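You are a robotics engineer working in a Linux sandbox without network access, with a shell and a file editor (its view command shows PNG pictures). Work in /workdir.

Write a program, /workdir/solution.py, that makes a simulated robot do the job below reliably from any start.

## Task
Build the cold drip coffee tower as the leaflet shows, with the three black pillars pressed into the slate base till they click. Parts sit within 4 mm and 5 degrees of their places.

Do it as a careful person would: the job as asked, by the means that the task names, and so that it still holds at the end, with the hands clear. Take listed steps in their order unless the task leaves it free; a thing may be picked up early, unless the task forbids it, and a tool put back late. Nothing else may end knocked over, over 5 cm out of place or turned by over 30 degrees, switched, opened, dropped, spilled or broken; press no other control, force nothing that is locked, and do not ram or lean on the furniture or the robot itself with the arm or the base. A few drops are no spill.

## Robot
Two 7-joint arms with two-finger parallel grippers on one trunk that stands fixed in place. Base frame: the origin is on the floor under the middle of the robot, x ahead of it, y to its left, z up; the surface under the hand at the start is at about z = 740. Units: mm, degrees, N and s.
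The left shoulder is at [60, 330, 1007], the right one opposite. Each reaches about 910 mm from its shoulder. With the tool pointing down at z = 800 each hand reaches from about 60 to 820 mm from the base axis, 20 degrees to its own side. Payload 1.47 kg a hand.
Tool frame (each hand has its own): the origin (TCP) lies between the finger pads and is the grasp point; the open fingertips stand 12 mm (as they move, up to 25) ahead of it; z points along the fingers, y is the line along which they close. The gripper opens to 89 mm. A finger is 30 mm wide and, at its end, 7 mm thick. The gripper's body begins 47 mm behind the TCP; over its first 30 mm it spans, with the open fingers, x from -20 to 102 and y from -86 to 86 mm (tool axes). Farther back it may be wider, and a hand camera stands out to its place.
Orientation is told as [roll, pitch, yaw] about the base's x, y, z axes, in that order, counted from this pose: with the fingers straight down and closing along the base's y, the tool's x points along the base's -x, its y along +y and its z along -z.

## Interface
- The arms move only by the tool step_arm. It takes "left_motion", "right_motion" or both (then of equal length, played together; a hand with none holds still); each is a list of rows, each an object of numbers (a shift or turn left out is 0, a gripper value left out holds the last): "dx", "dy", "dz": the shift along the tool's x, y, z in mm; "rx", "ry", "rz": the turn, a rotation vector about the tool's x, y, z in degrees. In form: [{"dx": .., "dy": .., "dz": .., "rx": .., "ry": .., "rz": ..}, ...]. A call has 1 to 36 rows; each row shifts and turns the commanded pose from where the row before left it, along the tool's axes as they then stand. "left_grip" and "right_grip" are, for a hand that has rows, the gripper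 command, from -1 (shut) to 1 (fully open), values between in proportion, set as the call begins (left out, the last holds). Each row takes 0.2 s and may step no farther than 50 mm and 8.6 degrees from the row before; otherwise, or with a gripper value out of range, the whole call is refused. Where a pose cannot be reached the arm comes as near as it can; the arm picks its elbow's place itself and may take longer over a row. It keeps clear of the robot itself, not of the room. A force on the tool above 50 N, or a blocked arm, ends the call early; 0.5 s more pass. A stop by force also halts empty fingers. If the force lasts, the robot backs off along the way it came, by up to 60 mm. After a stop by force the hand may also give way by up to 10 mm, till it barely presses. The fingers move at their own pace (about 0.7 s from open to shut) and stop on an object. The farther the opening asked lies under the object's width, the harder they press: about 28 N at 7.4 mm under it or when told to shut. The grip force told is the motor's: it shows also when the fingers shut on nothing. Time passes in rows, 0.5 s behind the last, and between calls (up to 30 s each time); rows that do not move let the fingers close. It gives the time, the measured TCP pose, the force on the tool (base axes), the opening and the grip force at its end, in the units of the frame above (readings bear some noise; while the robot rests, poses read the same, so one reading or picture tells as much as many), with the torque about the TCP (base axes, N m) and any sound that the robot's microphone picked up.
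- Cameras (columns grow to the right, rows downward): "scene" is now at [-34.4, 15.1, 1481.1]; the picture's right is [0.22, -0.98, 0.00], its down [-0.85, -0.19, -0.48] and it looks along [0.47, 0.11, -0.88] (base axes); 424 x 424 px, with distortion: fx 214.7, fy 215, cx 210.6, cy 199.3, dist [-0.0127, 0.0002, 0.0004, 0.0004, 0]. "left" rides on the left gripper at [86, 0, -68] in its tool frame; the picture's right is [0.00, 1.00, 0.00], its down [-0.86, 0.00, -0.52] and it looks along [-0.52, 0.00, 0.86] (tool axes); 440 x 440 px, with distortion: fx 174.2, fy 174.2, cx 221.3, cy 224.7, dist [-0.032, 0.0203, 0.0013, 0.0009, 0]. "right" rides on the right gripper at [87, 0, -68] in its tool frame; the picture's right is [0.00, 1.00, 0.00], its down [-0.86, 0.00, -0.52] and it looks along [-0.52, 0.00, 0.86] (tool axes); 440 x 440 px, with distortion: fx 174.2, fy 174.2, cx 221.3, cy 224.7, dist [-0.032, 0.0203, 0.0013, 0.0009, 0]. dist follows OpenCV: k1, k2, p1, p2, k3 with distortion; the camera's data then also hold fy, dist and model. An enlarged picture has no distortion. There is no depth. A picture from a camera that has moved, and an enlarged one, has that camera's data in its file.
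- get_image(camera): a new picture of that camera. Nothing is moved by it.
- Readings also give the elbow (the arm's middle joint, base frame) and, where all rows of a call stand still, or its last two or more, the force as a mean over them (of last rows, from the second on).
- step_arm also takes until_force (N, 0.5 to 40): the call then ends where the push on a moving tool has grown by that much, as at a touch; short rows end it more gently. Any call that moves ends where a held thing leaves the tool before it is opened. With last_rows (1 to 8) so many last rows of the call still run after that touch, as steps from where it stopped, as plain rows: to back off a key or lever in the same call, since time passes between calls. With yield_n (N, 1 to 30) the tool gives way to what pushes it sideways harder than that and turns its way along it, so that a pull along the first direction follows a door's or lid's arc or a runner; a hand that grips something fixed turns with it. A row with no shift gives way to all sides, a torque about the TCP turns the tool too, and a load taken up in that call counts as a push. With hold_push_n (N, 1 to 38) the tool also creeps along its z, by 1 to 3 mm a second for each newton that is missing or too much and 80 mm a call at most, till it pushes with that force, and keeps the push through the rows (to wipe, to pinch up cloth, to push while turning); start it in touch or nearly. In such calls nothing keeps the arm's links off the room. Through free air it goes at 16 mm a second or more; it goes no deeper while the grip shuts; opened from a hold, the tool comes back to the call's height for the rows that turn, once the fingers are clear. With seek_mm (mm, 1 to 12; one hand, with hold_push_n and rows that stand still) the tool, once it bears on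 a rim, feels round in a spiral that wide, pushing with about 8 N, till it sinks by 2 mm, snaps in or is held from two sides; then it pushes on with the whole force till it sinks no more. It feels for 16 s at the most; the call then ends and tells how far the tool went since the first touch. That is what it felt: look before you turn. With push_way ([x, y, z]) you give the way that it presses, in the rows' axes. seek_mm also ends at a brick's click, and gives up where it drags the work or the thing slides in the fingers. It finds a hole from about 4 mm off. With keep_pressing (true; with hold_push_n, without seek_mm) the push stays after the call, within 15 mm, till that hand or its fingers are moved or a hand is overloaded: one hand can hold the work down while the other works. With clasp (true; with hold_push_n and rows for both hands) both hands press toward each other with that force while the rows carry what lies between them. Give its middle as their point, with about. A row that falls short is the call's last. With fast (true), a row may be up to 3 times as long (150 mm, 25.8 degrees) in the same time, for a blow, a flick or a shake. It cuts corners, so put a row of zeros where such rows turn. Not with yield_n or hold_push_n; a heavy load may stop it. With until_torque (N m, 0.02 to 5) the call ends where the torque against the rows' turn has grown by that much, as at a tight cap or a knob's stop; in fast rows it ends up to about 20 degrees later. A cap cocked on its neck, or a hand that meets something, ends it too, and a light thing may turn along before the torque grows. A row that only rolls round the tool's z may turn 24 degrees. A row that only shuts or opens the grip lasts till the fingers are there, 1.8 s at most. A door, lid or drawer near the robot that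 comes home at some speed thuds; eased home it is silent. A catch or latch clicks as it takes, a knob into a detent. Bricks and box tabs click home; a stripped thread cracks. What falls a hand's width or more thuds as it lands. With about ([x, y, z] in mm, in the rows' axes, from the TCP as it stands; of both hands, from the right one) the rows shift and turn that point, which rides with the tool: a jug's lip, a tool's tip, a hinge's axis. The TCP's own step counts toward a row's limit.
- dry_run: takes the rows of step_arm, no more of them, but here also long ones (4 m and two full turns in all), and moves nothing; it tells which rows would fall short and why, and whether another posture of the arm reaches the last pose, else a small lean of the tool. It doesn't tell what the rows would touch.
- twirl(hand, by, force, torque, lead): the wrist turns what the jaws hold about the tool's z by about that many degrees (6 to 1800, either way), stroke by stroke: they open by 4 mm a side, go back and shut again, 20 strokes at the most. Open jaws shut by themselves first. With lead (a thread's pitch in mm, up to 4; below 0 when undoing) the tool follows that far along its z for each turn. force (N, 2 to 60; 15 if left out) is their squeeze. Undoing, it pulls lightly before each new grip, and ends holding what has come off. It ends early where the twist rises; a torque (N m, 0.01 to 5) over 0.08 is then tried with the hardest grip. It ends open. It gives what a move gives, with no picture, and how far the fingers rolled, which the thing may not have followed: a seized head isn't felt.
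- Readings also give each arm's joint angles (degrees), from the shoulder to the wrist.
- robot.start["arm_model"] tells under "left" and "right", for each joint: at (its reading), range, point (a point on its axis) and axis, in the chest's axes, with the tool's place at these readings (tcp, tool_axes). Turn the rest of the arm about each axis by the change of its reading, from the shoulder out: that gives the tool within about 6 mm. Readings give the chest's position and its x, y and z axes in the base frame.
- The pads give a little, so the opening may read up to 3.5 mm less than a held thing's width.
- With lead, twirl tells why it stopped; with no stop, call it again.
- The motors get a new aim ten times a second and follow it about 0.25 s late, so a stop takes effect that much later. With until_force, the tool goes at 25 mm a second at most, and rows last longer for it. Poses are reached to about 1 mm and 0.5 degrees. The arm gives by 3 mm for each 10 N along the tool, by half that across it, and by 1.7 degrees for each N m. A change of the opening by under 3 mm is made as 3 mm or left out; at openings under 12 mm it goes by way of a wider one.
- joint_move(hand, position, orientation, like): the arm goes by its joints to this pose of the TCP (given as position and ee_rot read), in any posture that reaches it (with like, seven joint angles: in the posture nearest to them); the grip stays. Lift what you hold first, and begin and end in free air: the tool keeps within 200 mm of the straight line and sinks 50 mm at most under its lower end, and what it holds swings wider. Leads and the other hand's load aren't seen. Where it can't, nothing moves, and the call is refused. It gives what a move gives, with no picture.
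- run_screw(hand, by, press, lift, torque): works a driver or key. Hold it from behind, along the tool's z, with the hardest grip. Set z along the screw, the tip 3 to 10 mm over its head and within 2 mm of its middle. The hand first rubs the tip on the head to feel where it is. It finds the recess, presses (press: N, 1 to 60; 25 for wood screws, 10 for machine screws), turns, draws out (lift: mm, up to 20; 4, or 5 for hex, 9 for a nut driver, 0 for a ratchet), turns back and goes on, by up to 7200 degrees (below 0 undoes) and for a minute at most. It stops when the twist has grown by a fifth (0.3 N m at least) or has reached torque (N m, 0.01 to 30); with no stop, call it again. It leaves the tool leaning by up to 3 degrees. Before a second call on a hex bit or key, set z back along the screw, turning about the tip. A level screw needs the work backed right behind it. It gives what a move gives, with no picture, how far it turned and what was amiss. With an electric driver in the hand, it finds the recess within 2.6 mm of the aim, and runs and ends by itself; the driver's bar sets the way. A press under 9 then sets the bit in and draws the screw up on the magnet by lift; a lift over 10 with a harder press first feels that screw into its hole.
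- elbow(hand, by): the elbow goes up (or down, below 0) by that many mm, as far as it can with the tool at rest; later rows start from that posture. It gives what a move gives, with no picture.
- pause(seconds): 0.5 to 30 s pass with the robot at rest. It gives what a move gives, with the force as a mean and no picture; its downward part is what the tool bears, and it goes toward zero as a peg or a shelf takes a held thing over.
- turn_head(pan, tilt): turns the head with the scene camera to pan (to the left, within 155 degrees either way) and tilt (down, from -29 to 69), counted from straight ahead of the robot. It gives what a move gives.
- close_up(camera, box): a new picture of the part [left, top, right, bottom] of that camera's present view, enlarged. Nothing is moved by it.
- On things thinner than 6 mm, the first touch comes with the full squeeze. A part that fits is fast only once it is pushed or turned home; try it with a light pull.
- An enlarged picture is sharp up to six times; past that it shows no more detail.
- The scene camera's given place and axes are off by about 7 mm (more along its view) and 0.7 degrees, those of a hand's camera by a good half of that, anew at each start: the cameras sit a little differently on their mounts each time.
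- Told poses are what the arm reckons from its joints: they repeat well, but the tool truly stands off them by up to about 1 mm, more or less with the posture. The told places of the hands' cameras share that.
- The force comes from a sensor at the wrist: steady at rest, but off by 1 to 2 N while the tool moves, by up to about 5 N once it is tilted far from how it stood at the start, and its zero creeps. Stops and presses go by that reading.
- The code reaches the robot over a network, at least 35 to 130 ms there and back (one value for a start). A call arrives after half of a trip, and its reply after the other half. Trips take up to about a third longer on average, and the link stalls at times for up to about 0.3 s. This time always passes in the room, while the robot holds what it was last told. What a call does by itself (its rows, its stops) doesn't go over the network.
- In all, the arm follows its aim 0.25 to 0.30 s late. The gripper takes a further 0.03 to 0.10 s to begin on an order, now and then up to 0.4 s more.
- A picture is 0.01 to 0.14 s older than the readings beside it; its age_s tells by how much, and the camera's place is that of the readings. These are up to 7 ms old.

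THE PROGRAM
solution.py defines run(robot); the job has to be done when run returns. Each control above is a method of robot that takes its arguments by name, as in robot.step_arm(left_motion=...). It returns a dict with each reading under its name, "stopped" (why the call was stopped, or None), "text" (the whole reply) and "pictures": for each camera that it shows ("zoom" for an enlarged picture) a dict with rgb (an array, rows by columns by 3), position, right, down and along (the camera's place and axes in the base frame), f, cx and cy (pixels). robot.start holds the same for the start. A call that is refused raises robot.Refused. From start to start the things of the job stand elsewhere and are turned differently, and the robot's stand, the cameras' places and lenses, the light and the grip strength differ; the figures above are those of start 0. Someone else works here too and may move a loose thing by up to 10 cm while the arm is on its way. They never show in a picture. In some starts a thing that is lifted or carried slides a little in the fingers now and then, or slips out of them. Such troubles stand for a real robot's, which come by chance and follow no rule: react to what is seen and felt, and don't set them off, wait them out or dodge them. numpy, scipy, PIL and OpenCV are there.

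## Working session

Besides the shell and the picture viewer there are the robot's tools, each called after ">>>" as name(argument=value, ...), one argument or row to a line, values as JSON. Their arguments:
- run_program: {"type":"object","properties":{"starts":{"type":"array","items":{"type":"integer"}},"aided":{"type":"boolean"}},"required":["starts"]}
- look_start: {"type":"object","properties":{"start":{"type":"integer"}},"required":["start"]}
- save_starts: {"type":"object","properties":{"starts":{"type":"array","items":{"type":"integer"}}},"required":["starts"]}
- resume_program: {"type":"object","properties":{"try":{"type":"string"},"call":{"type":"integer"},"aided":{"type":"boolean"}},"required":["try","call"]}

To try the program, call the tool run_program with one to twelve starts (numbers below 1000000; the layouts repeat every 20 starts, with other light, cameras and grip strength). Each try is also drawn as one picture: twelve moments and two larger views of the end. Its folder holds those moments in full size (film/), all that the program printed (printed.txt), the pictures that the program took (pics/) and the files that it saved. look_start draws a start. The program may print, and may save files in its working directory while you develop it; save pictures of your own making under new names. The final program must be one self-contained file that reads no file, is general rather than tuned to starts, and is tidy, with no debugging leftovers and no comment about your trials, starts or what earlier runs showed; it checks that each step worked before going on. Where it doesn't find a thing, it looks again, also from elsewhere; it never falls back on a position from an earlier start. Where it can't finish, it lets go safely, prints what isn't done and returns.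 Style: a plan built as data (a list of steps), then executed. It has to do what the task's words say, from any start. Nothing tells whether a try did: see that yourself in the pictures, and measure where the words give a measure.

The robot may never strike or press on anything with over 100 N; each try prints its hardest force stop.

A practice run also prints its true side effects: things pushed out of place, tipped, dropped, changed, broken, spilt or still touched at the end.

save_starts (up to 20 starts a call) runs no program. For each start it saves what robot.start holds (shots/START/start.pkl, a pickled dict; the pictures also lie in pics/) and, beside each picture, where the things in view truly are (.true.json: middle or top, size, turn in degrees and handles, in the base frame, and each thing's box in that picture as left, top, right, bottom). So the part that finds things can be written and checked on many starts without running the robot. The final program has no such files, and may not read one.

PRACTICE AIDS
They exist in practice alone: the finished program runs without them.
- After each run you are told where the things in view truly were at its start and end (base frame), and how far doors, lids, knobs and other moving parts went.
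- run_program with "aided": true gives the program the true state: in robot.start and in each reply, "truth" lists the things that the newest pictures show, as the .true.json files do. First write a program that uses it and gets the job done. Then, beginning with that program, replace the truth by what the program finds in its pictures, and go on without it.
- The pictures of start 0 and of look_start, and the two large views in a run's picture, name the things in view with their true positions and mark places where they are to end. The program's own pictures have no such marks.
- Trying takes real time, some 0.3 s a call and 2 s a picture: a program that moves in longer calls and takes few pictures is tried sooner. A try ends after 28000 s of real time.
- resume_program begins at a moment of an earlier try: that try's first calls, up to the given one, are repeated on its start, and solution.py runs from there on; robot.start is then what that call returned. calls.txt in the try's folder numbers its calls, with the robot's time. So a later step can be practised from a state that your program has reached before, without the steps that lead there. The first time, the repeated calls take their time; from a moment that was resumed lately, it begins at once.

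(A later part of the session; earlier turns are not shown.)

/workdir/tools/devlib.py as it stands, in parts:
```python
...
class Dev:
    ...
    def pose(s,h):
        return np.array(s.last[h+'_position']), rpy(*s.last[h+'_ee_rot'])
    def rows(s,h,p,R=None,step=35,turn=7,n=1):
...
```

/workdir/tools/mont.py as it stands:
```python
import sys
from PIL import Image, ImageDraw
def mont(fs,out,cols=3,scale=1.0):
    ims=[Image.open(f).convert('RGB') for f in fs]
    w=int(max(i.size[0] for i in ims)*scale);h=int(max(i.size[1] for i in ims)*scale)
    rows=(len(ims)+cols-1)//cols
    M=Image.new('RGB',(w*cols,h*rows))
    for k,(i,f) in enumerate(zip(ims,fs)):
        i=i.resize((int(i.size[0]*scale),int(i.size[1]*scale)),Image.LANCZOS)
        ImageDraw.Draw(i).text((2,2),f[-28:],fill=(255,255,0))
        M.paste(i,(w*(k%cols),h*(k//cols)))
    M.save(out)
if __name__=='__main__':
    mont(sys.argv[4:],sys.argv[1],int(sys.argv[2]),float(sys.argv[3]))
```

```bash
cd /workdir; cut -c1-200 runs/005_start0/printed.txt | head -36; grep 'grip 0' runs/005_start0/printed.txt | cut -c1-120; ls runs/005_start0/pics/*zoom.png | wc -l;  python3 tools/mont.py tmp/m.png 4 0.9 $(ls runs/005_start0/pics/*zoom.png | head -8);  python3 tools/mont.py tmp/m2.png 3 0.8 $(ls runs/005_start0/pics/*zoom.png | tail -15)
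```

```text
left go [ 430  120 1080] -> [424.8, 133.0, 1084.0] [-4.1, -36.1, -77.8] F [0.2, 0.4, 0.2] op 88.8 0.1 None J [147.2, -115.5, -28.1, 123.9, -77.3, 118.0, -175.4] ['left hand out of reach, approached as
right go [430 -80 930] -> [430.4, -86.1, 937.4] [0.1, 0.1, 83.3] F [0.3, 0.3, 0.0] op 88.8 0.2 None J [158.7, -110.1, -47.8, 117.5, -91.0, 136.0, -175.4] ['right hand out of reach, approached as far a
right grip 89 -> [430.4, -86.5, 937.0] [0.1, 0.1, 83.4] F [0.3, 0.3, -0.1] op 88.8 0.0 None J [158.6, -110.2, -47.9, 117.5, -91.0, 136.0, -175.4] []
right grip 70 -> [430.1, -85.6, 937.0] [0.1, 0.1, 83.4] F [0.4, -0.1, 0.0] op 69.9 0.1 None J [158.7, -110.1, -47.9, 117.5, -91.0, 135.9, -175.3] []
right grip 45 -> [430.1, -85.6, 937.0] [0.1, 0.1, 83.4] F [0.4, 0.2, 0.2] op 44.8 0.1 None J [158.7, -110.1, -47.9, 117.5, -91.0, 135.9, -175.3] []
right grip 20 -> [430.1, -85.6, 937.0] [0.1, 0.1, 83.4] F [0.3, 0.1, 0.3] op 20.0 0.1 None J [158.7, -110.1, -47.9, 117.5, -91.0, 135.9, -175.3] []
right grip 0 -> [430.1, -85.6, 937.0] [0.1, 0.1, 83.4] F [0.6, 0.1, 0.0] op 0.0 22.9 None J [158.7, -110.1, -47.9, 117.5, -91.0, 135.9, -175.3] []
right go [430 -80 930] -> [430.1, -85.6, 937.0] [0.1, 0.1, 83.4] F [0.4, 0.1, 0.1] op 0.0 22.5 None J [158.7, -110.1, -47.9, 117.5, -91.0, 135.9, -175.3] ['right hand out of reach, approached as far a
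right go [430 -80 930] -> [430.1, -85.6, 937.0] [0.1, 0.1, 83.4] F [0.6, 0.2, 0.1] op 0.0 22.4 None J [158.7, -110.1, -47.9, 117.5, -91.0, 135.9, -175.3] ['right hand out of reach, approached as far a
right go [430 -80 930] -> [430.7, -80.4, 929.4] [0.0, 0.1, 45.0] F [0.2, 0.2, 0.1] op 0.0 22.6 None J [147.4, -94.7, -61.6, 118.0, -80.2, 117.3, -138.4] []
right go [430 -80 930] -> [429.8, -79.4, 930.2] [-0.1, 0.0, -0.2] F [0.3, -0.2, -0.1] op 0.0 22.3 None J [146.0, -91.5, -63.3, 118.1, -78.0, 114.2, -93.4] []
right fast -> [519.5, -80.4, 929.8] [-0.2, 0.1, -0.2] F [-0.2, -0.1, -0.2] op 0.0 22.8 None J [151.1, -89.3, -65.6, 101.5, -84.0, 113.9, -105.8] []
right fast -> [429.0, -80.2, 930.3] [-0.1, -0.2, -0.2] F [0.4, -0.4, -0.1] op 0.0 23.2 None J [146.1, -92.3, -62.8, 118.5, -78.7, 114.9, -93.2] []
right pause -> [429.5, -79.8, 930.4] [-0.1, 0.0, -0.2] F [0.5, 0.0, -0.1] op 0.0 22.6 None J [146.3, -92.3, -62.9, 118.2, -78.5, 115.0, -93.3] []
right fast -> [520.4, -80.2, 930.1] [-0.2, 0.3, -0.2] F [0.4, 0.3, -0.2] op 0.0 23.0 None J [151.2, -89.3, -65.6, 101.1, -84.0, 114.0, -106.0] []
right pause -> [519.9, -80.3, 930.2] [-0.1, 0.0, -0.2] F [0.4, -0.2, 0.0] op 0.0 22.1 None J [151.1, -89.3, -65.6, 101.5, -84.1, 113.9, -105.8] []
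right small -> [520.0, -80.3, 930.2] [-0.1, 0.0, -0.2] F [0.4, 0.0, -0.2] op 0.0 22.4 None J [151.1, -89.3, -65.6, 101.5, -84.1, 113.9, -105.8] []
right pause -> [519.9, -80.3, 930.2] [-0.1, 0.0, -0.2] F [0.5, -0.1, -0.1] op 0.0 22.8 None J [151.1, -89.3, -65.6, 101.5, -84.1, 113.9, -105.8] []
right go [411. -10. 950.] -> [410.0, -10.3, 950.0] [0.3, -0.1, 0.2] F [0.5, 0.0, -0.5] op 40.0 0.1 None J [157.9, -87.7, -63.3, 111.0, -77.6, 113.6, -88.2] []
right go [411. -10. 825.] -> [410.8, -10.2, 824.9] [0.1, 0.0, 0.0] F [0.7, 0.2, 0.0] op 40.0 0.1 None J [152.0, -94.1, -78.3, 119.5, -87.8, 102.1, -88.7] []
right grip 0 -> [410.8, -10.1, 824.9] [0.1, 0.0, 0.0] F [0.7, 0.5, 0.2] op 18.1 27.7 None J [152.0, -94.2, -78.3, 119.5, -87.8, 102.1, -88.7] []
right go [411. -10. 950.] -> [411.0, -9.6, 950.4] [-0.3, -0.1, -0.1] F [0.1, 0.4, -0.9] op 18.1 27.6 None J [157.0, -84.4, -65.3, 110.4, -75.4, 111.2, -88.5] []
right go [ 430  -20 1060] -> [430.3, -19.8, 1059.9] [0.0, 0.1, 0.0] F [0.3, 0.1, -1.1] op 18.1 27.4 None J [161.3, -73.9, -57.9, 94.4, -68.6, 119.1, -93.9] []
right go [ 430  -20 1060] -> [427.9, -20.3, 1059.2] [-0.1, 0.1, 86.3] F [0.2, 0.3, -0.8] op 18.1 27.8 None J [175.4, -90.3, -41.2, 93.9, -86.2, 138.9, -175.4] ['right hand out of reach, approached as 
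right go [ 430  -20 1120] -> [427.2, -20.9, 1064.5] [0.1, -0.4, 86.2] F [0.1, 0.4, -0.8] op 18.1 27.3 None J [175.4, -89.7, -40.8, 93.4, -85.6, 138.7, -175.3] ['right hand out of reach, approached as 
right go [411. -10. 950.] -> [411.1, -9.8, 950.2] [0.0, 0.0, 0.0] F [-0.5, -0.2, -0.4] op 18.1 28.0 None J [160.4, -91.5, -60.6, 110.2, -80.5, 118.0, -87.3] []
right go [411. -10. 825.] -> [411.3, -10.9, 824.7] [-0.2, 0.0, 0.0] F [0.4, 0.1, -0.9] op 18.1 27.8 None J [152.3, -95.3, -77.6, 119.4, -88.7, 103.5, -88.7] []
right grip 40 -> [411.3, -10.9, 824.7] [-0.2, -0.1, 0.0] F [0.3, -0.1, -0.4] op 39.6 0.0 None J [152.4, -95.3, -77.7, 119.4, -88.6, 103.5, -88.7] []
right go [411. -10. 950.] -> [411.1, -9.3, 950.3] [-0.2, 0.0, 0.0] F [0.0, -0.1, -0.2] op 39.6 0.0 None J [157.6, -85.6, -64.5, 110.4, -76.3, 112.3, -88.4] []
right go [400. -74. 950.] -> [399.5, -74.0, 950.0] [0.2, 0.0, 0.1] F [0.3, 0.2, 0.1] op 39.6 0.1 None J [146.5, -89.8, -60.8, 120.6, -73.9, 114.6, -89.5] []
right go [400. -74. 780.] -> [400.2, -73.9, 785.1] [0.0, -0.1, 0.1] F [-1.8, -3.1, 12.3] op 40.7 2.3 None J [138.0, -96.1, -83.9, 130.9, -90.7, 98.6, -91.6] []
right grip 0 -> [401.2, -74.7, 786.3] [0.0, -0.2, 0.0] F [-1.9, -5.9, 16.2] op 15.5 27.6 None J [137.9, -96.0, -83.7, 130.8, -90.6, 98.7, -91.7] []
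right go [400. -74. 950.] -> [399.7, -73.2, 943.4] [0.0, 0.2, 0.1] F [0.0, 0.2, -0.9] op 15.5 27.8 None J [144.0, -85.6, -63.9, 121.2, -71.7, 109.7, -90.7] []
right go [ 430  -20 1060] -> [430.4, -20.4, 1060.0] [0.0, -0.2, -0.4] F [-0.1, 0.2, -0.6] op 15.5 27.8 None J [159.3, -70.9, -60.1, 95.0, -66.1, 116.1, -94.7] []
right go [ 430  -20 1060] -> [430.0, -20.1, 1060.1] [0.1, 0.2, 85.7] F [-0.2, 0.5, -0.9] op 15.5 27.8 None J [175.4, -89.8, -41.4, 93.1, -86.1, 138.7, -175.3] ['right hand out of reach, approached as 
right go [ 430  -20 1120] -> [428.7, -20.3, 1064.9] [0.1, 0.2, 85.6] F [-0.1, 0.1, -0.4] op 15.5 28.0 None J [175.6, -89.0, -41.3, 92.5, -85.5, 138.8, -175.1] ['right hand out of reach, approached as 
right grip 0 -> [430.1, -85.6, 937.0] [0.1, 0.1, 83.4] F [0.6, 0.1, 0.0] op 0.0 22.9 None J [158.7, -110.1, -47.9, 117.5
right grip 0 -> [410.8, -10.1, 824.9] [0.1, 0.0, 0.0] F [0.7, 0.5, 0.2] op 18.1 27.7 None J [152.0, -94.2, -78.3, 119.5,
right grip 0 -> [401.2, -74.7, 786.3] [0.0, -0.2, 0.0] F [-1.9, -5.9, 16.2] op 15.5 27.6 None J [137.9, -96.0, -83.7, 13
right grip 0 -> [495.7, -115.3, 777.2] [-0.1, -0.1, -0.1] F [-0.2, -0.6, 9.6] op 11.5 27.9 None J [136.4, -96.7, -84.1, 
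right grip 0 -> [532.1, -189.1, 825.1] [0.1, 0.2, 0.0] F [-0.1, 0.5, 0.1] op 48.5 27.9 None J [129.4, -95.6, -77.4, 115.
right grip 0 -> [399.7, -210.6, 829.9] [0.0, 0.2, -0.2] F [0.1, -0.1, -0.1] op 59.9 27.9 None J [111.7, -94.7, -76.4, 14
23
```

View /workdir/tmp/m.png

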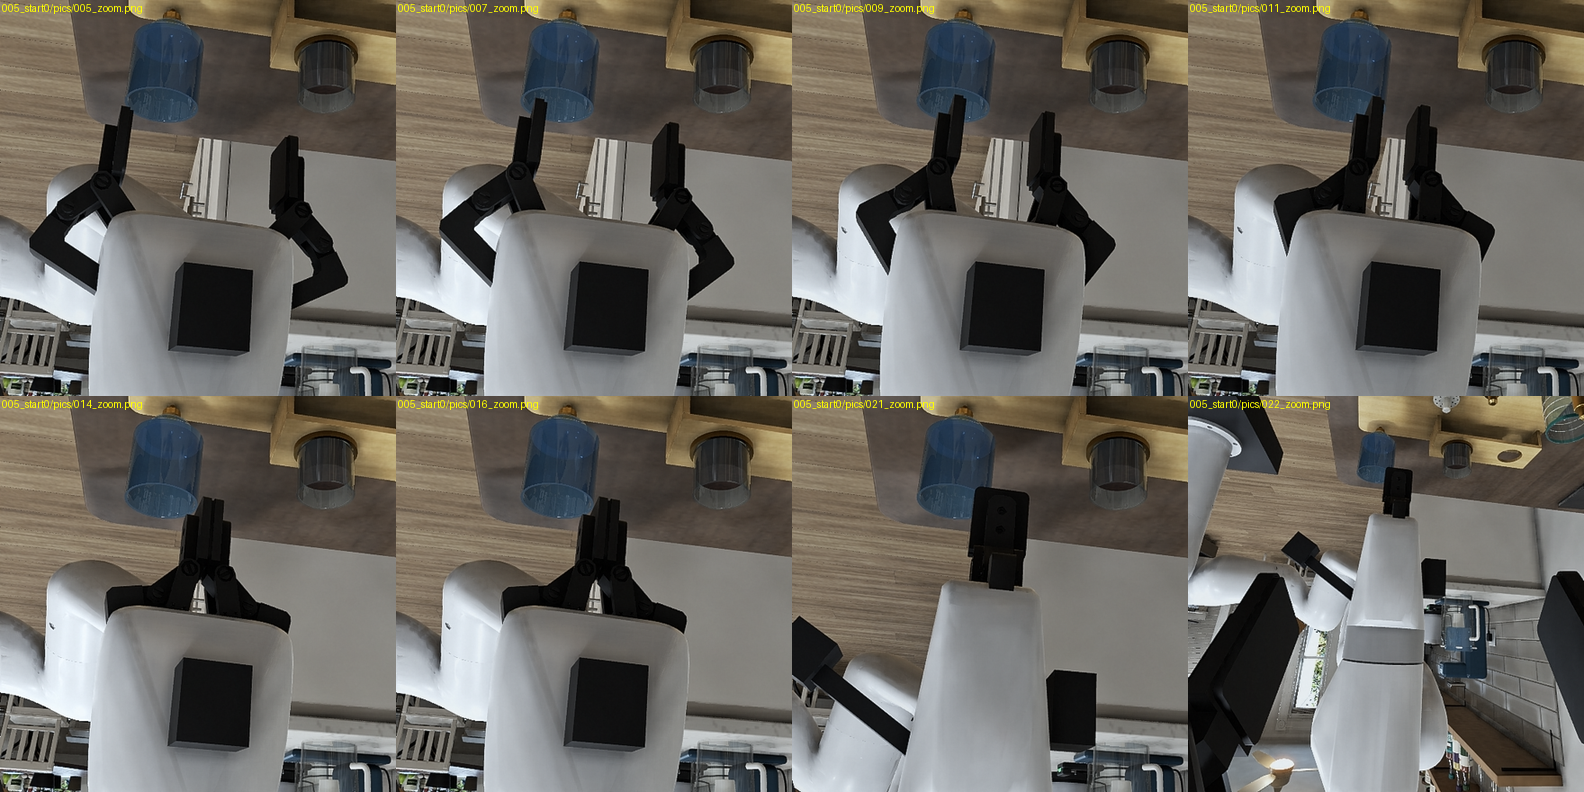

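View /workdir/tmp/m2.png

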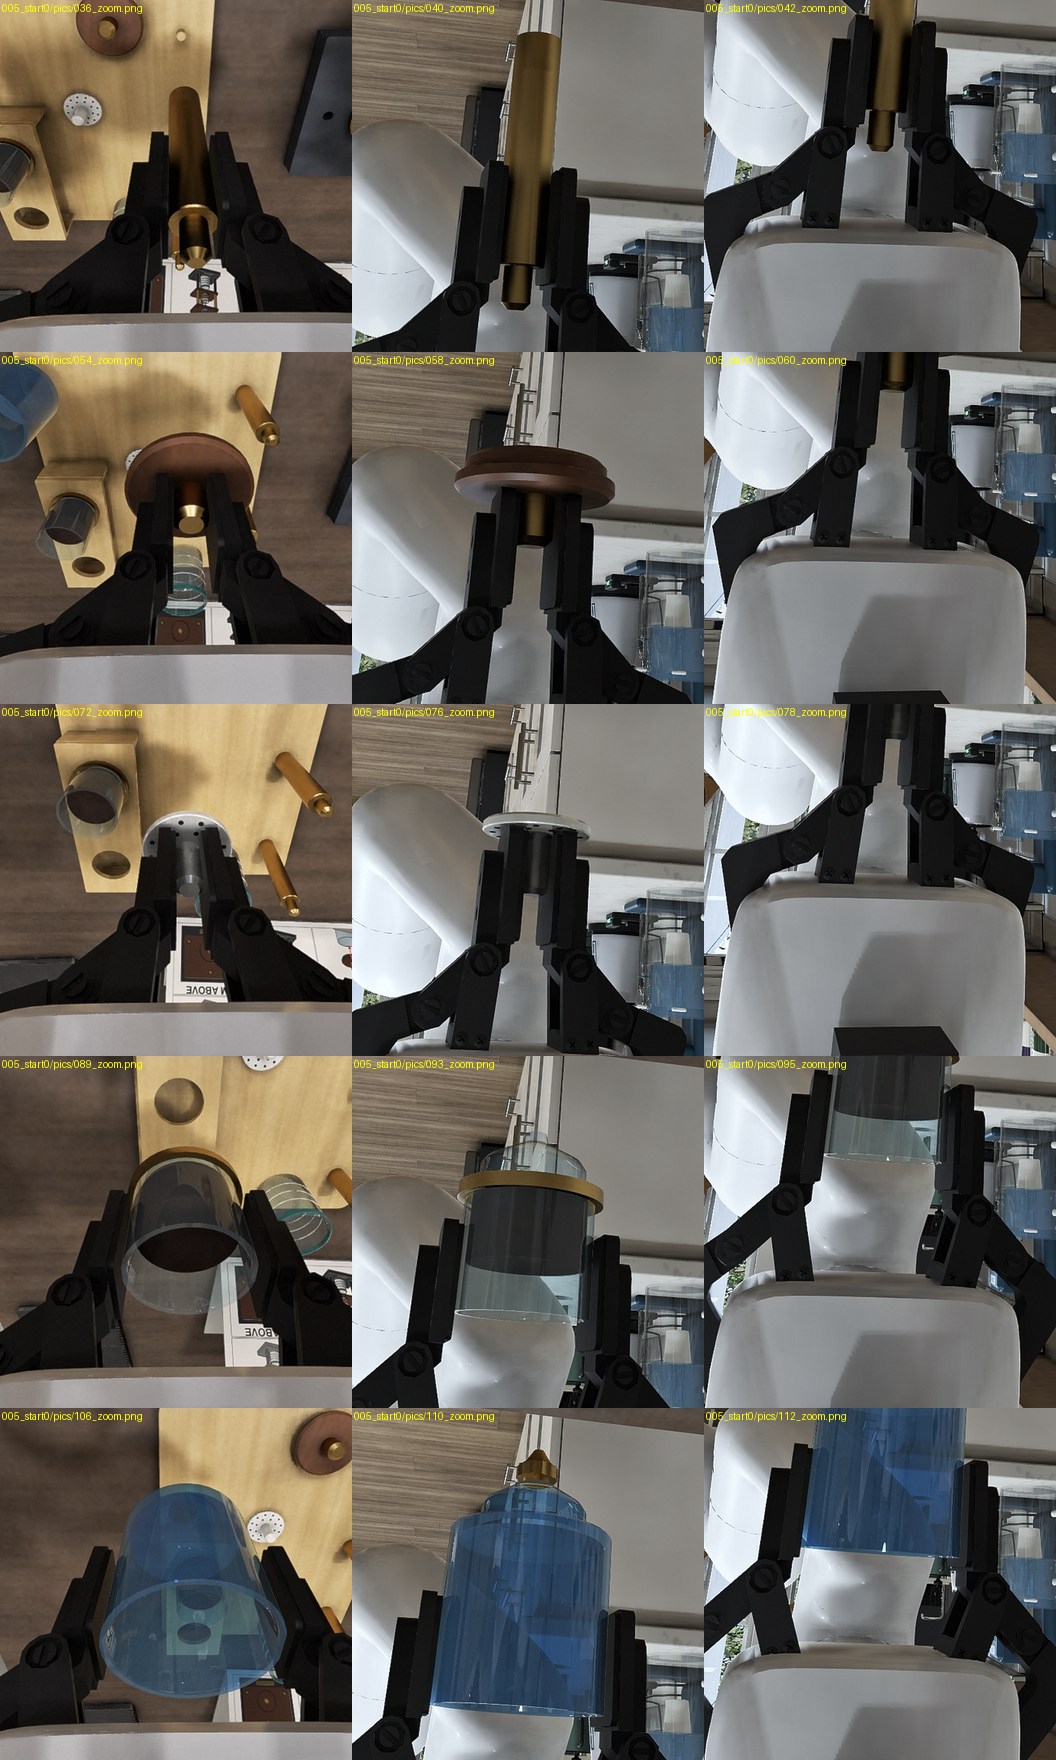

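```bash
cd /workdir; cat > tools/rect.py <<'E'
import numpy as np, cv2, json
def load(f):
    c=json.load(open(f[:-4]+'.json')); c={k:(np.array(v) if isinstance(v,list) else v) for k,v in c.items()}
    c['rgb']=cv2.imread(f)[...,::-1].copy(); return c
def proj(c,P):
    d=P-c['position']; z=d@c['along']; x=d@c['right']/z; y=d@c['down']/z
    if 'dist' in c:
        k1,k2,p1,p2,k3=c['dist']; r=x*x+y*y; g=1+k1*r+k2*r*r
        x,y=x*g+2*p1*x*y+p2*(r+2*x*x),y*g+p1*(r+2*y*y)+2*p2*x*y
    return np.stack([c['cx']+c['f']*x,c['cy']+c.get('fy',c['f'])*y],-1)
def rect(c,O,ex,ey,xr,yr,s=4,grid=10,gamma=0.7):
    xs=np.arange(xr[0],xr[1],1/s); ys=np.arange(yr[1],yr[0],-1/s)
    X,Y=np.meshgrid(xs,ys); P=np.array(O)+X[...,None]*np.array(ex)+Y[...,None]*np.array(ey)
    uv=proj(c,P).astype(np.float32)
    im=cv2.remap(c['rgb'],uv[...,0],uv[...,1],cv2.INTER_CUBIC)
    im=(255*(im/255.)**gamma).astype(np.uint8)
    ov=im.copy()
    for x in range(int(np.ceil(xr[0]/grid))*grid,xr[1],grid):
        u=int(round((x-xr[0])*s)); cv2.line(ov,(u,0),(u,im.shape[0]),(255,0,0) if x==0 else (0,255,0),1); cv2.putText(im,str(x),(u+1,10),0,0.33,(255,255,0))
    for y in range(int(np.ceil(yr[0]/grid))*grid,yr[1],grid):
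        v=int(round((yr[1]-y)*s)); cv2.line(ov,(0,v),(im.shape[1],v),(255,0,0) if y==0 else (0,255,0),1); cv2.putText(im,str(y),(1,v-1),0,0.33,(255,255,0))
    return cv2.addWeighted(im,0.75,ov,0.25,0)
def save(ims,out):
    h=max(i.shape[0] for i in ims)
    cv2.imwrite(out,np.hstack([np.pad(i,((0,h-i.shape[0]),(0,4),(0,0))) for i in ims])[...,::-1])
E
grep -n '1060\] ->' runs/005_start0/printed.txt | cut -c1-90 | awk 'NR%2==0'
python3 - <<'E'
import sys; sys.path.insert(0,'tools')
from rect import *
ims=[]
for n,xr,yr in (('040',(-25,25),(-85,35)),('058',(-38,38),(-50,20)),('076',(-28,28),(-50,20)),('093',(-35,35),(-70,20)),('110',(-40,40),(-95,25))):
    c=load(f'runs/005_start0/pics/{n}_zoom.png')
    O=np.array([428,-20.3,1059.5]); v=O-c['position']; v[2]=0; v/=np.linalg.norm(v); ex=np.cross(v,[0,0,1])
    print(c['position'])
    ims.append(rect(c,O,ex,[0,0,1],xr,yr,s=5))
save(ims,'tmp/m.png')
ims=[]
for n in ('005','011','021'):
    c=load(f'runs/005_start0/pics/{n}_zoom.png')
    if n!='021': O=np.array([430.1,-85.6,937]); a=np.radians(83.4); ex=[-np.sin(a),np.cos(a),0]
    else: O=np.array([429.8,-79.4,930.2]); ex=[-1,0,0]
    ims.append(rect(c,O,ex,[0,0,1],(-100,100) if n!='021' else (-70,120),(-35,150),s=2.7,gamma=0.5))
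save(ims,'tmp/m2.png')
E
```

```text
24:right go [ 430  -20 1060] -> [427.9, -20.3, 1059.2] [-0.1, 0.1, 86.3] F [0.2, 0.3, -0.8
35:right go [ 430  -20 1060] -> [430.0, -20.1, 1060.1] [0.1, 0.2, 85.7] F [-0.2, 0.5, -0.9
46:right go [ 430  -20 1060] -> [430.2, -20.5, 1060.0] [-0.1, -0.1, 85.7] F [0.3, 0.0, -0.
57:right go [ 430  -20 1060] -> [428.3, -20.6, 1059.8] [-0.2, 0.0, 86.0] F [-0.1, 0.0, -0.
68:right go [ 430  -20 1060] -> [428.1, -20.3, 1059.8] [0.0, 0.0, 86.1] F [0.0, -0.1, -0.8
[ 407.5  241.5 1087.3]
[ 407.5  241.6 1087.3]
[ 407.4  242.  1087.3]
[ 407.3  242.2 1087.3]
[ 407.3  242.1 1087.3]
```

View /workdir/tmp/m.png

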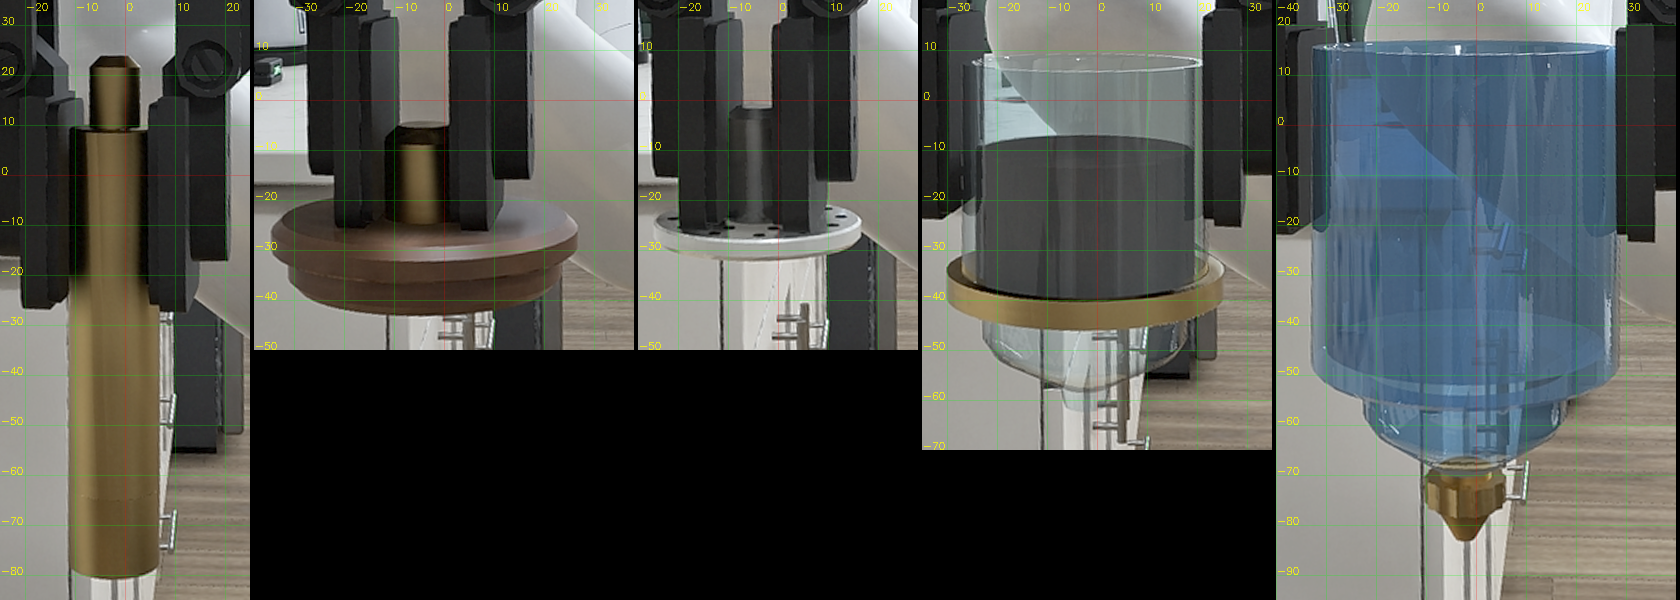

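View /workdir/tmp/m2.png

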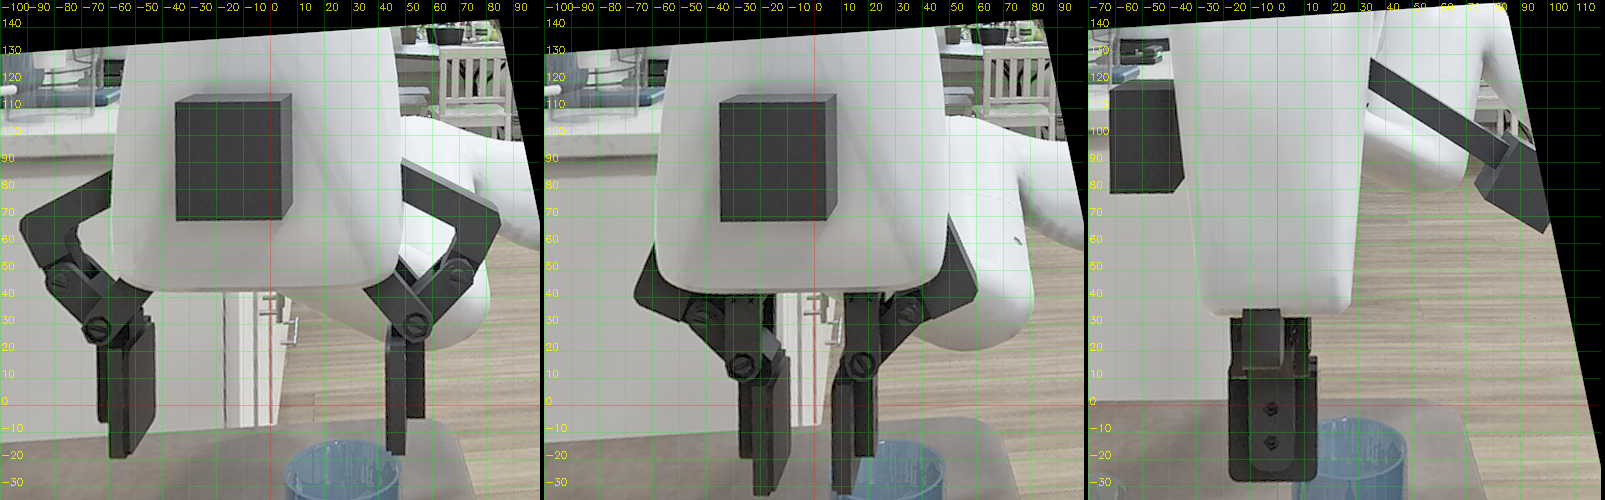

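```bash
cd /workdir
mkdir -p src; cat > src/a_head.py <<'E'
"""Builds the cold drip coffee tower with two arms. Lengths are in mm, angles in degrees, forces in N."""
from dataclasses import dataclass, field

import cv2
import numpy as np
from scipy.ndimage import map_coordinates
from scipy.spatial.transform import Rotation


class Failure(Exception):
    """Something did not work out; the step it belongs to may be tried again."""


# ---------------------------------------------------------------- poses (4 x 4 matrices)

def shift(x=0.0, y=0.0, z=0.0):
    pose = np.eye(4)
    pose[:3, 3] = x, y, z
    return pose


def turn(x=0.0, y=0.0, z=0.0):
    """The pose that turns by a rotation vector."""
    pose = np.eye(4)
    pose[:3, :3] = Rotation.from_rotvec([x, y, z], degrees=True).as_matrix()
    return pose


def inverse(pose):
    return np.linalg.inv(pose)


def apply(pose, points):
    return np.asarray(points, float) @ pose[:3, :3].T + pose[:3, 3]


def rotation_vector(pose):
    return Rotation.from_matrix(pose[..., :3, :3]).as_rotvec(degrees=True)


def unit(vectors):
    return vectors / np.maximum(np.linalg.norm(vectors, axis=-1, keepdims=True), 1e-9)


def distance(a, b):
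    return float(np.linalg.norm(a[:3, 3] - b[:3, 3]))


def angle_between(a, b):
    return float(np.degrees(np.arccos(np.clip(unit(a) @ unit(b), -1, 1))))


def blend(a, b, share):
    """The pose at a share of the straight way from a to b."""
    pose = a @ turn(*rotation_vector(inverse(a) @ b) * share)
    pose[:3, 3] = a[:3, 3] + (b[:3, 3] - a[:3, 3]) * share
    return pose


FINGERS_DOWN = turn(y=180)


def tool_turn(heading, lean):
    """Fingers down with the camera on the side of the heading, then leant so that they point that way."""
    return turn(z=heading + 180) @ turn(y=lean) @ FINGERS_DOWN

E
cat > tmp/arm0.py <<'E'
exec(open('/workdir/src/a_head.py').read())
class Arm:
    def __init__(self, robot, side):
        self.robot, self.side = robot, side
        model = robot.start["arm_model"][side]
        chest = np.array(robot.start["chest position"])
        self.zero = np.array(model["at"]); self.limits = np.array(model["range"])
        self.points = np.array(model["point"]) + chest; self.axes = unit(np.array(model["axis"]))
        self.home = shift(*(model["tcp"] + chest))
        self.home[:3, :3] = Rotation.from_matrix(np.transpose(model["tool_axes"])).as_matrix()
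        self.read(robot.start); self.aim = self.pose
    def read(self, reply):
        value = lambda name: np.array(reply[f"{self.side}_{name}"], float)
        self.pose = shift(*value("position"))
        self.pose[:3, :3] = Rotation.from_euler("xyz", value("ee_rot"), degrees=True).as_matrix() @ FINGERS_DOWN[:3, :3]
        self.joints, self.force, self.opening = value("joint angles"), value("ft_force"), float(value("opening"))
        self.reply=reply
        return reply
    def forward(self, joints):
        n=len(joints); rot=np.tile(np.eye(3),(n,1,1)); off=np.zeros((n,3)); pts=[]; axs=[]
        for k in range(7):
            pts.append(rot@self.points[k]+off); axs.append(rot@self.axes[k])
            rot=rot@Rotation.from_rotvec(np.outer(joints[:,k]-self.zero[k],self.axes[k]),degrees=True).as_matrix()
            off=pts[-1]-rot@self.points[k]
        T=np.tile(np.eye(4),(n,1,1)); T[:,:3,:3]=rot; T[:,:3,3]=off
        return T@self.home, np.stack(pts,1), np.stack(axs,1)
    def solve(self, poses, seed=None):
        poses=np.array(poses); n=len(poses)
        if seed is None:
            d=poses[:,:3,3]-self.points[0]; az=np.degrees(np.arctan2(d[:,1],d[:,0]))
            s=self.axes[0][2]
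            q=np.tile([0,20,0,90,0,90,0.],(n,1)); q[:,0]=az*s
            T=self.forward(q)[0]
            x=np.einsum('nji,nj->ni',T[:,:3,:3],poses[:,:3,0])
            q[:,6]=np.degrees(np.arctan2(x[:,1],x[:,0]))*np.sign(self.axes[6]@self.home[:3,2])
        else: q=np.array(seed,float)
        free=[0,1,3,4,5,6]
        for it in range(40):
            T,P,A=self.forward(q)
            e=np.hstack([(poses[:,:3,3]-T[:,:3,3])/300,np.radians(rotation_vector(poses[:,:3,:3]@T[:,:3,:3].transpose(0,2,1)))])
            J=np.concatenate([np.cross(A,T[:,None,:3,3]-P)/300,A],2)[:,free]
            dq=np.linalg.solve(J@J.transpose(0,2,1)+1e-3*np.eye(6),J@e[...,None])[...,0]
            q[:,free]+=np.clip(np.degrees(dq),-15,15)
        return q,np.linalg.norm(e,axis=1)*300,np.linalg.norm(P[:,5]-P[:,0],axis=1)
    def rows(self,poses,step=35,swing=7):
        rows=[]; a=self.aim
        for b in poses:
            n=max(1,int(np.ceil(distance(a,b)/step)),int(np.ceil(np.linalg.norm(rotation_vector(inverse(a)@b))/swing)))
            way=[blend(a,b,k/n) for k in range(n+1)]
            for p,q in zip(way,way[1:]):
                m=inverse(p)@q
                rows.append(dict(zip(("dx","dy","dz","rx","ry","rz"),map(float,(*m[:3,3],*rotation_vector(m))))))
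            a=b
        return rows
    def show(self,tag):
        r=self.reply;h=self.side
        print(h,tag,'aim',np.round(self.aim[:3,3],1),'->',r[h+'_position'],r[h+'_ee_rot'],'F',r[h+'_ft_force'],'M',r[h+'_wrist_torque'],'op',r[h+'_opening'],r[h+'_gripper_force'],r['stopped'],'J',np.round(self.joints).astype(int),[l for l in r['text'].split('\n') if not l.startswith(('left_','right_','clock','chest','head','left j','right j'))])
    def go(self,poses,step=35,swing=7,opening=None,rest=1,**kw):
        rows=self.rows(poses,step,swing)+[{}]*rest
        if opening is not None: kw[self.side+'_grip']=float(np.clip(opening/44.5-1,-1,1))
        for i in range(0,len(rows),36):
            r=self.read(self.robot.step_arm(**{self.side+'_motion':rows[i:i+36]},**kw))
            if r['stopped']: break
        self.aim=poses[-1]
        self.show('go')
        if r['stopped']: self.aim=self.pose
        return r
    def grip(self,mm):
        self.read(self.robot.step_arm(**{self.side+'_motion':[{}],self.side+'_grip':float(np.clip(mm/44.5-1,-1,1))})); self.show(f'grip {mm}')
    def jump(self,pose):
        q,e,reach=self.solve([pose]); print('ik',np.round(q),e,reach)
        rot=Rotation.from_matrix(pose[:3,:3]@FINGERS_DOWN[:3,:3]).as_euler('xyz',degrees=True)
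        self.read(self.robot.joint_move(hand=self.side,position=pose[:3,3].tolist(),orientation=rot.tolist(),like=q[0].tolist()))
        self.aim=pose; self.show('jump')
    def zoom(self,P,half):
        c=dict(self.robot.start['pictures'][self.side]); p=self.pose[:3,3]; R=self.pose[:3,:3]
        c['position']=p+R@[86,0,-68]; c['right']=R@[0,1,0]; c['down']=R@[-.857,0,-.515]; c['along']=R@[-.515,0,.857]
        d=np.array(P)-c['position']; z=d@c['along']
        u=c['cx']+c['f']*(d@c['right'])/z; v=c['cy']+c['f']*(d@c['down'])/z
        W=c['rgb'].shape[0]; h=min(c['f']*half/z,W/2)
        u=np.clip(u,h,W-h); v=np.clip(v,h,W-h)
        return self.robot.close_up(camera=self.side,box=[float(u-h),float(v-h),float(u+h),float(v+h)])
E
cat > solution.py <<'E'
exec(open('/workdir/tmp/arm0.py').read())
def run(robot):
    L=Arm(robot,'left'); R=Arm(robot,'right')
    R.jump(shift(420,-200,1080)@tool_turn(90,0))
    L.jump(shift(420,330,1080)@tool_turn(0,0))
    B=shift(494,193,0)@turn(z=179)@shift(0,-7,0)
    holes=[apply(B,h) for h in ((62,-22,0),(0,56,0),(-62,-22,0))]
    R.go([shift(430,-100,960)@tool_turn(90,0)])
    R.jump(shift(430,-60,980)@tool_turn(-90,-40))
    for k,(x,hd) in enumerate(((411,0),(521,0),(631,0))):
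        G=shift(x,330,862)@tool_turn(hd,0)
        L.go([shift(z=70)@G],opening=40); L.zoom([x,330,830],70)
        L.go([G],step=15); L.grip(0)
        L.go([shift(z=15)@G],step=5)
        L.go([shift(z=150)@G])
        H=shift(holes[k][0],holes[k][1],862+30)@tool_turn(hd,0)
        if k==0:
            L.go([shift(430,160,1030)@tool_turn(0,0)])
            R.zoom([430,160,985],75)
            L.zoom([430,160,985],75)
            R.zoom([494,193,770],100)
            R.zoom([411,330,770],100)
            R.zoom([600,465,770],100)
        L.go([shift(z=120)@H,H]); L.zoom([*holes[k][:2],800],70)
        L.go([shift(z=-45)@H],step=1.2,until_force=5,rest=0)
        for i in range(12):
            r=L.go([shift(z=-1.5)@L.aim])
            if 'click' in r['text'] or r['stopped'] or L.force[2]>40: break
        L.go([shift(z=L.force[2]*0.3)@L.aim])
        L.grip(40)
        L.go([shift(z=70)@L.aim]); L.zoom([*holes[k][:2],830],70)
        L.go([shift(z=70)@L.aim])
        print([t for t in L.reply['truth'] if t['name']=='black pillar'])
    D=shift(439,465,760)@turn(z=-90)@shift(0,-15.5,0)
    g=shift(0,42.6,21.5)@tool_turn(0,0)
    G=D@g
    L.go([blend(L.aim,shift(z=200)@G,.5),shift(z=200)@G,shift(z=60)@G],opening=69); L.zoom(apply(D,[0,15,10]),100)
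    L.go([G],step=5,until_force=5); L.zoom(apply(D,[0,15,10]),100); L.grip(0)
    L.go([shift(z=15)@G],step=5)
    L.go([shift(z=170)@G]); L.zoom(apply(D,[0,15,180]),100)
    H=B@shift(z=895)@g
    d=(179+90+180)%360-180
    mid=[shift(*(G[:3,3]*(1-t)+H[:3,3]*t)[:2],951)@turn(z=d*t)@shift(*-G[:3,3])@G for t in (.25,.5,.75,1)]
    print(robot.dry_run(left_motion=L.rows(mid,200,90))['text'])
    L.go(mid+[H]); L.zoom(apply(B,[0,15,900]),100)
    R.zoom([494,193,860],100)
    L.go([shift(z=-45)@H],step=1.2,until_force=5,rest=0)
    R.zoom([494,193,860],100)
    L.grip(69); L.go([shift(z=70)@L.aim]); L.zoom(apply(B,[0,15,880]),100)
    print([t for t in L.reply['truth'] if t['name'] in('black pillar','walnut deck','slate base')])
E
```

```text
(no output)
```

>>> run_program(
  starts=[0],
  aided=true,
)

```text
start 0: the program ran to its end; ended at 132 s after 105 calls; force stops 0; side effects: none; picture: runs/006_start0/film.png
truly, at the start (base frame, mm): slate base middle [494.0, 193.0, 755.0], turned 179.0 degrees; brass pillar middle [411.0, -10.0, 797.0], turned -90.0 degrees; brass pillar middle [521.0, -10.0, 797.0], turned -90.0 degrees; brass pillar middle [631.0, -10.0, 797.0], turned -90.0 degrees; walnut deck middle [439.0, 465.0, 765.0], turned -90.0 degrees; walnut deck middle [603.0, 465.0, 765.0], turned -90.0 degrees; glass beaker middle [657.0, -69.0, 782.0], turned -94.0 degrees; grounds cup middle [533.0, -189.0, 797.0], turned -90.0 degrees; drip screen middle [495.0, -115.0, 761.0], turned 71.0 degrees; water tank middle [400.0, -211.0, 796.0], turned 150.0 degrees; tank lid middle [400.0, -74.0, 763.0], turned -11.0 degrees; black pillar middle [411.0, 330.0, 815.0], turned -90.0 degrees; black pillar middle [521.0, 330.0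, 815.0], turned -90.0 degrees; black pillar middle [631.0, 330.0, 815.0], turned -90.0 degrees; bamboo peg board middle [521.0, -105.0, 763.0], turned -90.0 degrees; bamboo rack board middle [521.0, 425.0, 751.0], turned -90.0 degrees
truly, at the end (base frame, mm): slate base middle [494.0, 193.0, 755.0], turned 179.0 degrees; brass pillar middle [411.0, -10.0, 797.0], turned -90.0 degrees; brass pillar middle [521.0, -10.0, 797.0], turned -90.0 degrees; brass pillar middle [631.0, -10.0, 797.0], turned -90.0 degrees; walnut deck middle [495.0, 187.0, 889.0], turned 179.0 degrees; walnut deck middle [603.0, 465.0, 765.0], turned -90.0 degrees; glass beaker middle [657.0, -69.0, 782.0], turned -94.0 degrees; grounds cup middle [533.0, -189.0, 797.0], turned -90.0 degrees; drip screen middle [495.0, -115.0, 761.0], turned 71.0 degrees; water tank middle [400.0, -211.0, 796.0], turned 150.0 degrees; tank lid middle [400.0, -74.0, 763.0], turned -11.0 degrees; black pillar middle [435.0, 223.0, 821.0], turned -89.0 degrees; black pillar middle [495.0, 144.0, 817.0], turned -90.0 degrees; black pillar middle [559.0, 221.0, 817.0], turned -91.0 degrees; bamboo peg board middle [521.0, -105.0, 763.0], turned -90.0 degrees; bamboo rack board middle [521.0, 425.0, 751.0], turned -90.0 degrees
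 0.04, 0.0] op 68.8 0.0 None J [  -8   12  -10  138    4   31 -111] []
left grip 0 aim [466.1 465.  781.5] -> [465.5, 464.2, 782.9] [0.1, 0.1, 89.8] F [0.0, 0.2, -0.4] M [-0.02, -0.04, 0.0] op 50.0 28.1 None J [  -8   12  -10  138    4   31 -111] []
left go aim [466.1 465.  796.5] -> [465.3, 464.7, 797.1] [0.1, 0.1, 89.8] F [0.2, -0.1, -1.1] M [0.01, 0.0, -0.01] op 50.0 28.0 None J [  -8    9  -10  138    3   33 -111] []
left go aim [466.1 465.  951.5] -> [466.0, 465.0, 952.8] [0.1, 0.1, 89.8] F [0.4, 0.2, -1.1] M [-0.03, 0.04, -0.01] op 50.0 28.1 None J [  -8   -7  -10  127   -1   60 -108] []
every row is in reach
left go aim [493.4 157.4 916.5] -> [493.1, 156.7, 917.2] [0.1, 0.1, -1.0] F [0.0, 0.1, -1.3] M [-0.04, 0.0, 0.0] op 50.0 28.0 None J [  15    3    7  122    0   55 -159] []
left go aim [493.4 157.4 871.5] -> [493.8, 156.6, 906.3] [0.4, 0.2, -0.9] F [0.4, -0.2, 0.7] M [0.07, 0.13, 0.0] op 50.0 27.6 stopped in row 13 (left hand): the force on the tool changed by as much as was asked; the commanded pose now lies on the row's line, as far along as the tool got J [  15    4    7  123   -1   54 -158] ["stopped in row 13 (left hand): the force on the tool changed by as much as was asked; the commanded pose now lies on the row's line, as far along as the tool got"]
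left grip 69 aim [493.8 156.6 906.3] -> [493.3, 156.9, 906.2] [0.0, 0.2, -0.9] F [0.4, 0.2, -0.1] M [-0.03, 0.06, -0.01] op 68.8 0.0 None J [  15    4    7  123    0   53 -159] []
left go aim [493.8 156.6 976.3] -> [493.4, 157.4, 976.2] [0.0, 0.1, -0.9] F [0.2, 0.3, -0.1] M [-0.04, 0.04, 0.0] op 68.8 0.1 None J [  15   -1    7  116    0   65 -159] []
[{'name': 'slate base', 'centre': [494.0, 193.0, 755.0], 'size': [170.0, 145.0, 30.0], 'yaw': 179.0, 'tilt': 0, 'foot_top_z': [740.0, 770.0]}, {'name': 'walnut deck', 'centre': [495.0, 187.0, 889.0], 'size': [154.0, 111.0, 10.0], 'yaw': 179.0, 'tilt': 2, 'foot_top_z': [880.0, 898.0]}, {'name': 'walnut deck', 'centre': [603.0, 465.0, 765.0], 'size': [154.0, 111.0, 10.0], 'yaw': -90.0, 'tilt': 0, 'foot_top_z': [760.0, 770.0]}, {'name': 'black pillar', 'centre': [435.0, 223.0, 821.0], 'size': [18.0, 18.0, 130.0], 'yaw': -89.0, 'tilt': 2, 'foot_top_z': [756.0, 887.0]}, {'name': 'black pillar', 'centre': [495.0, 144.0, 817.0], 'size': [18.0, 18.0, 130.0], 'yaw': -90.0, 'tilt': 2, 'foot_top_z': [752.0, 883.0]}, {'name': 'black pillar', 'centre': [559.0, 221.0, 817.0], 'size': [18.0, 18.0, 130.0], 'yaw': -91.0, 'tilt': 3, 'foot_top_z': [752.0, 883.0]}]
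```

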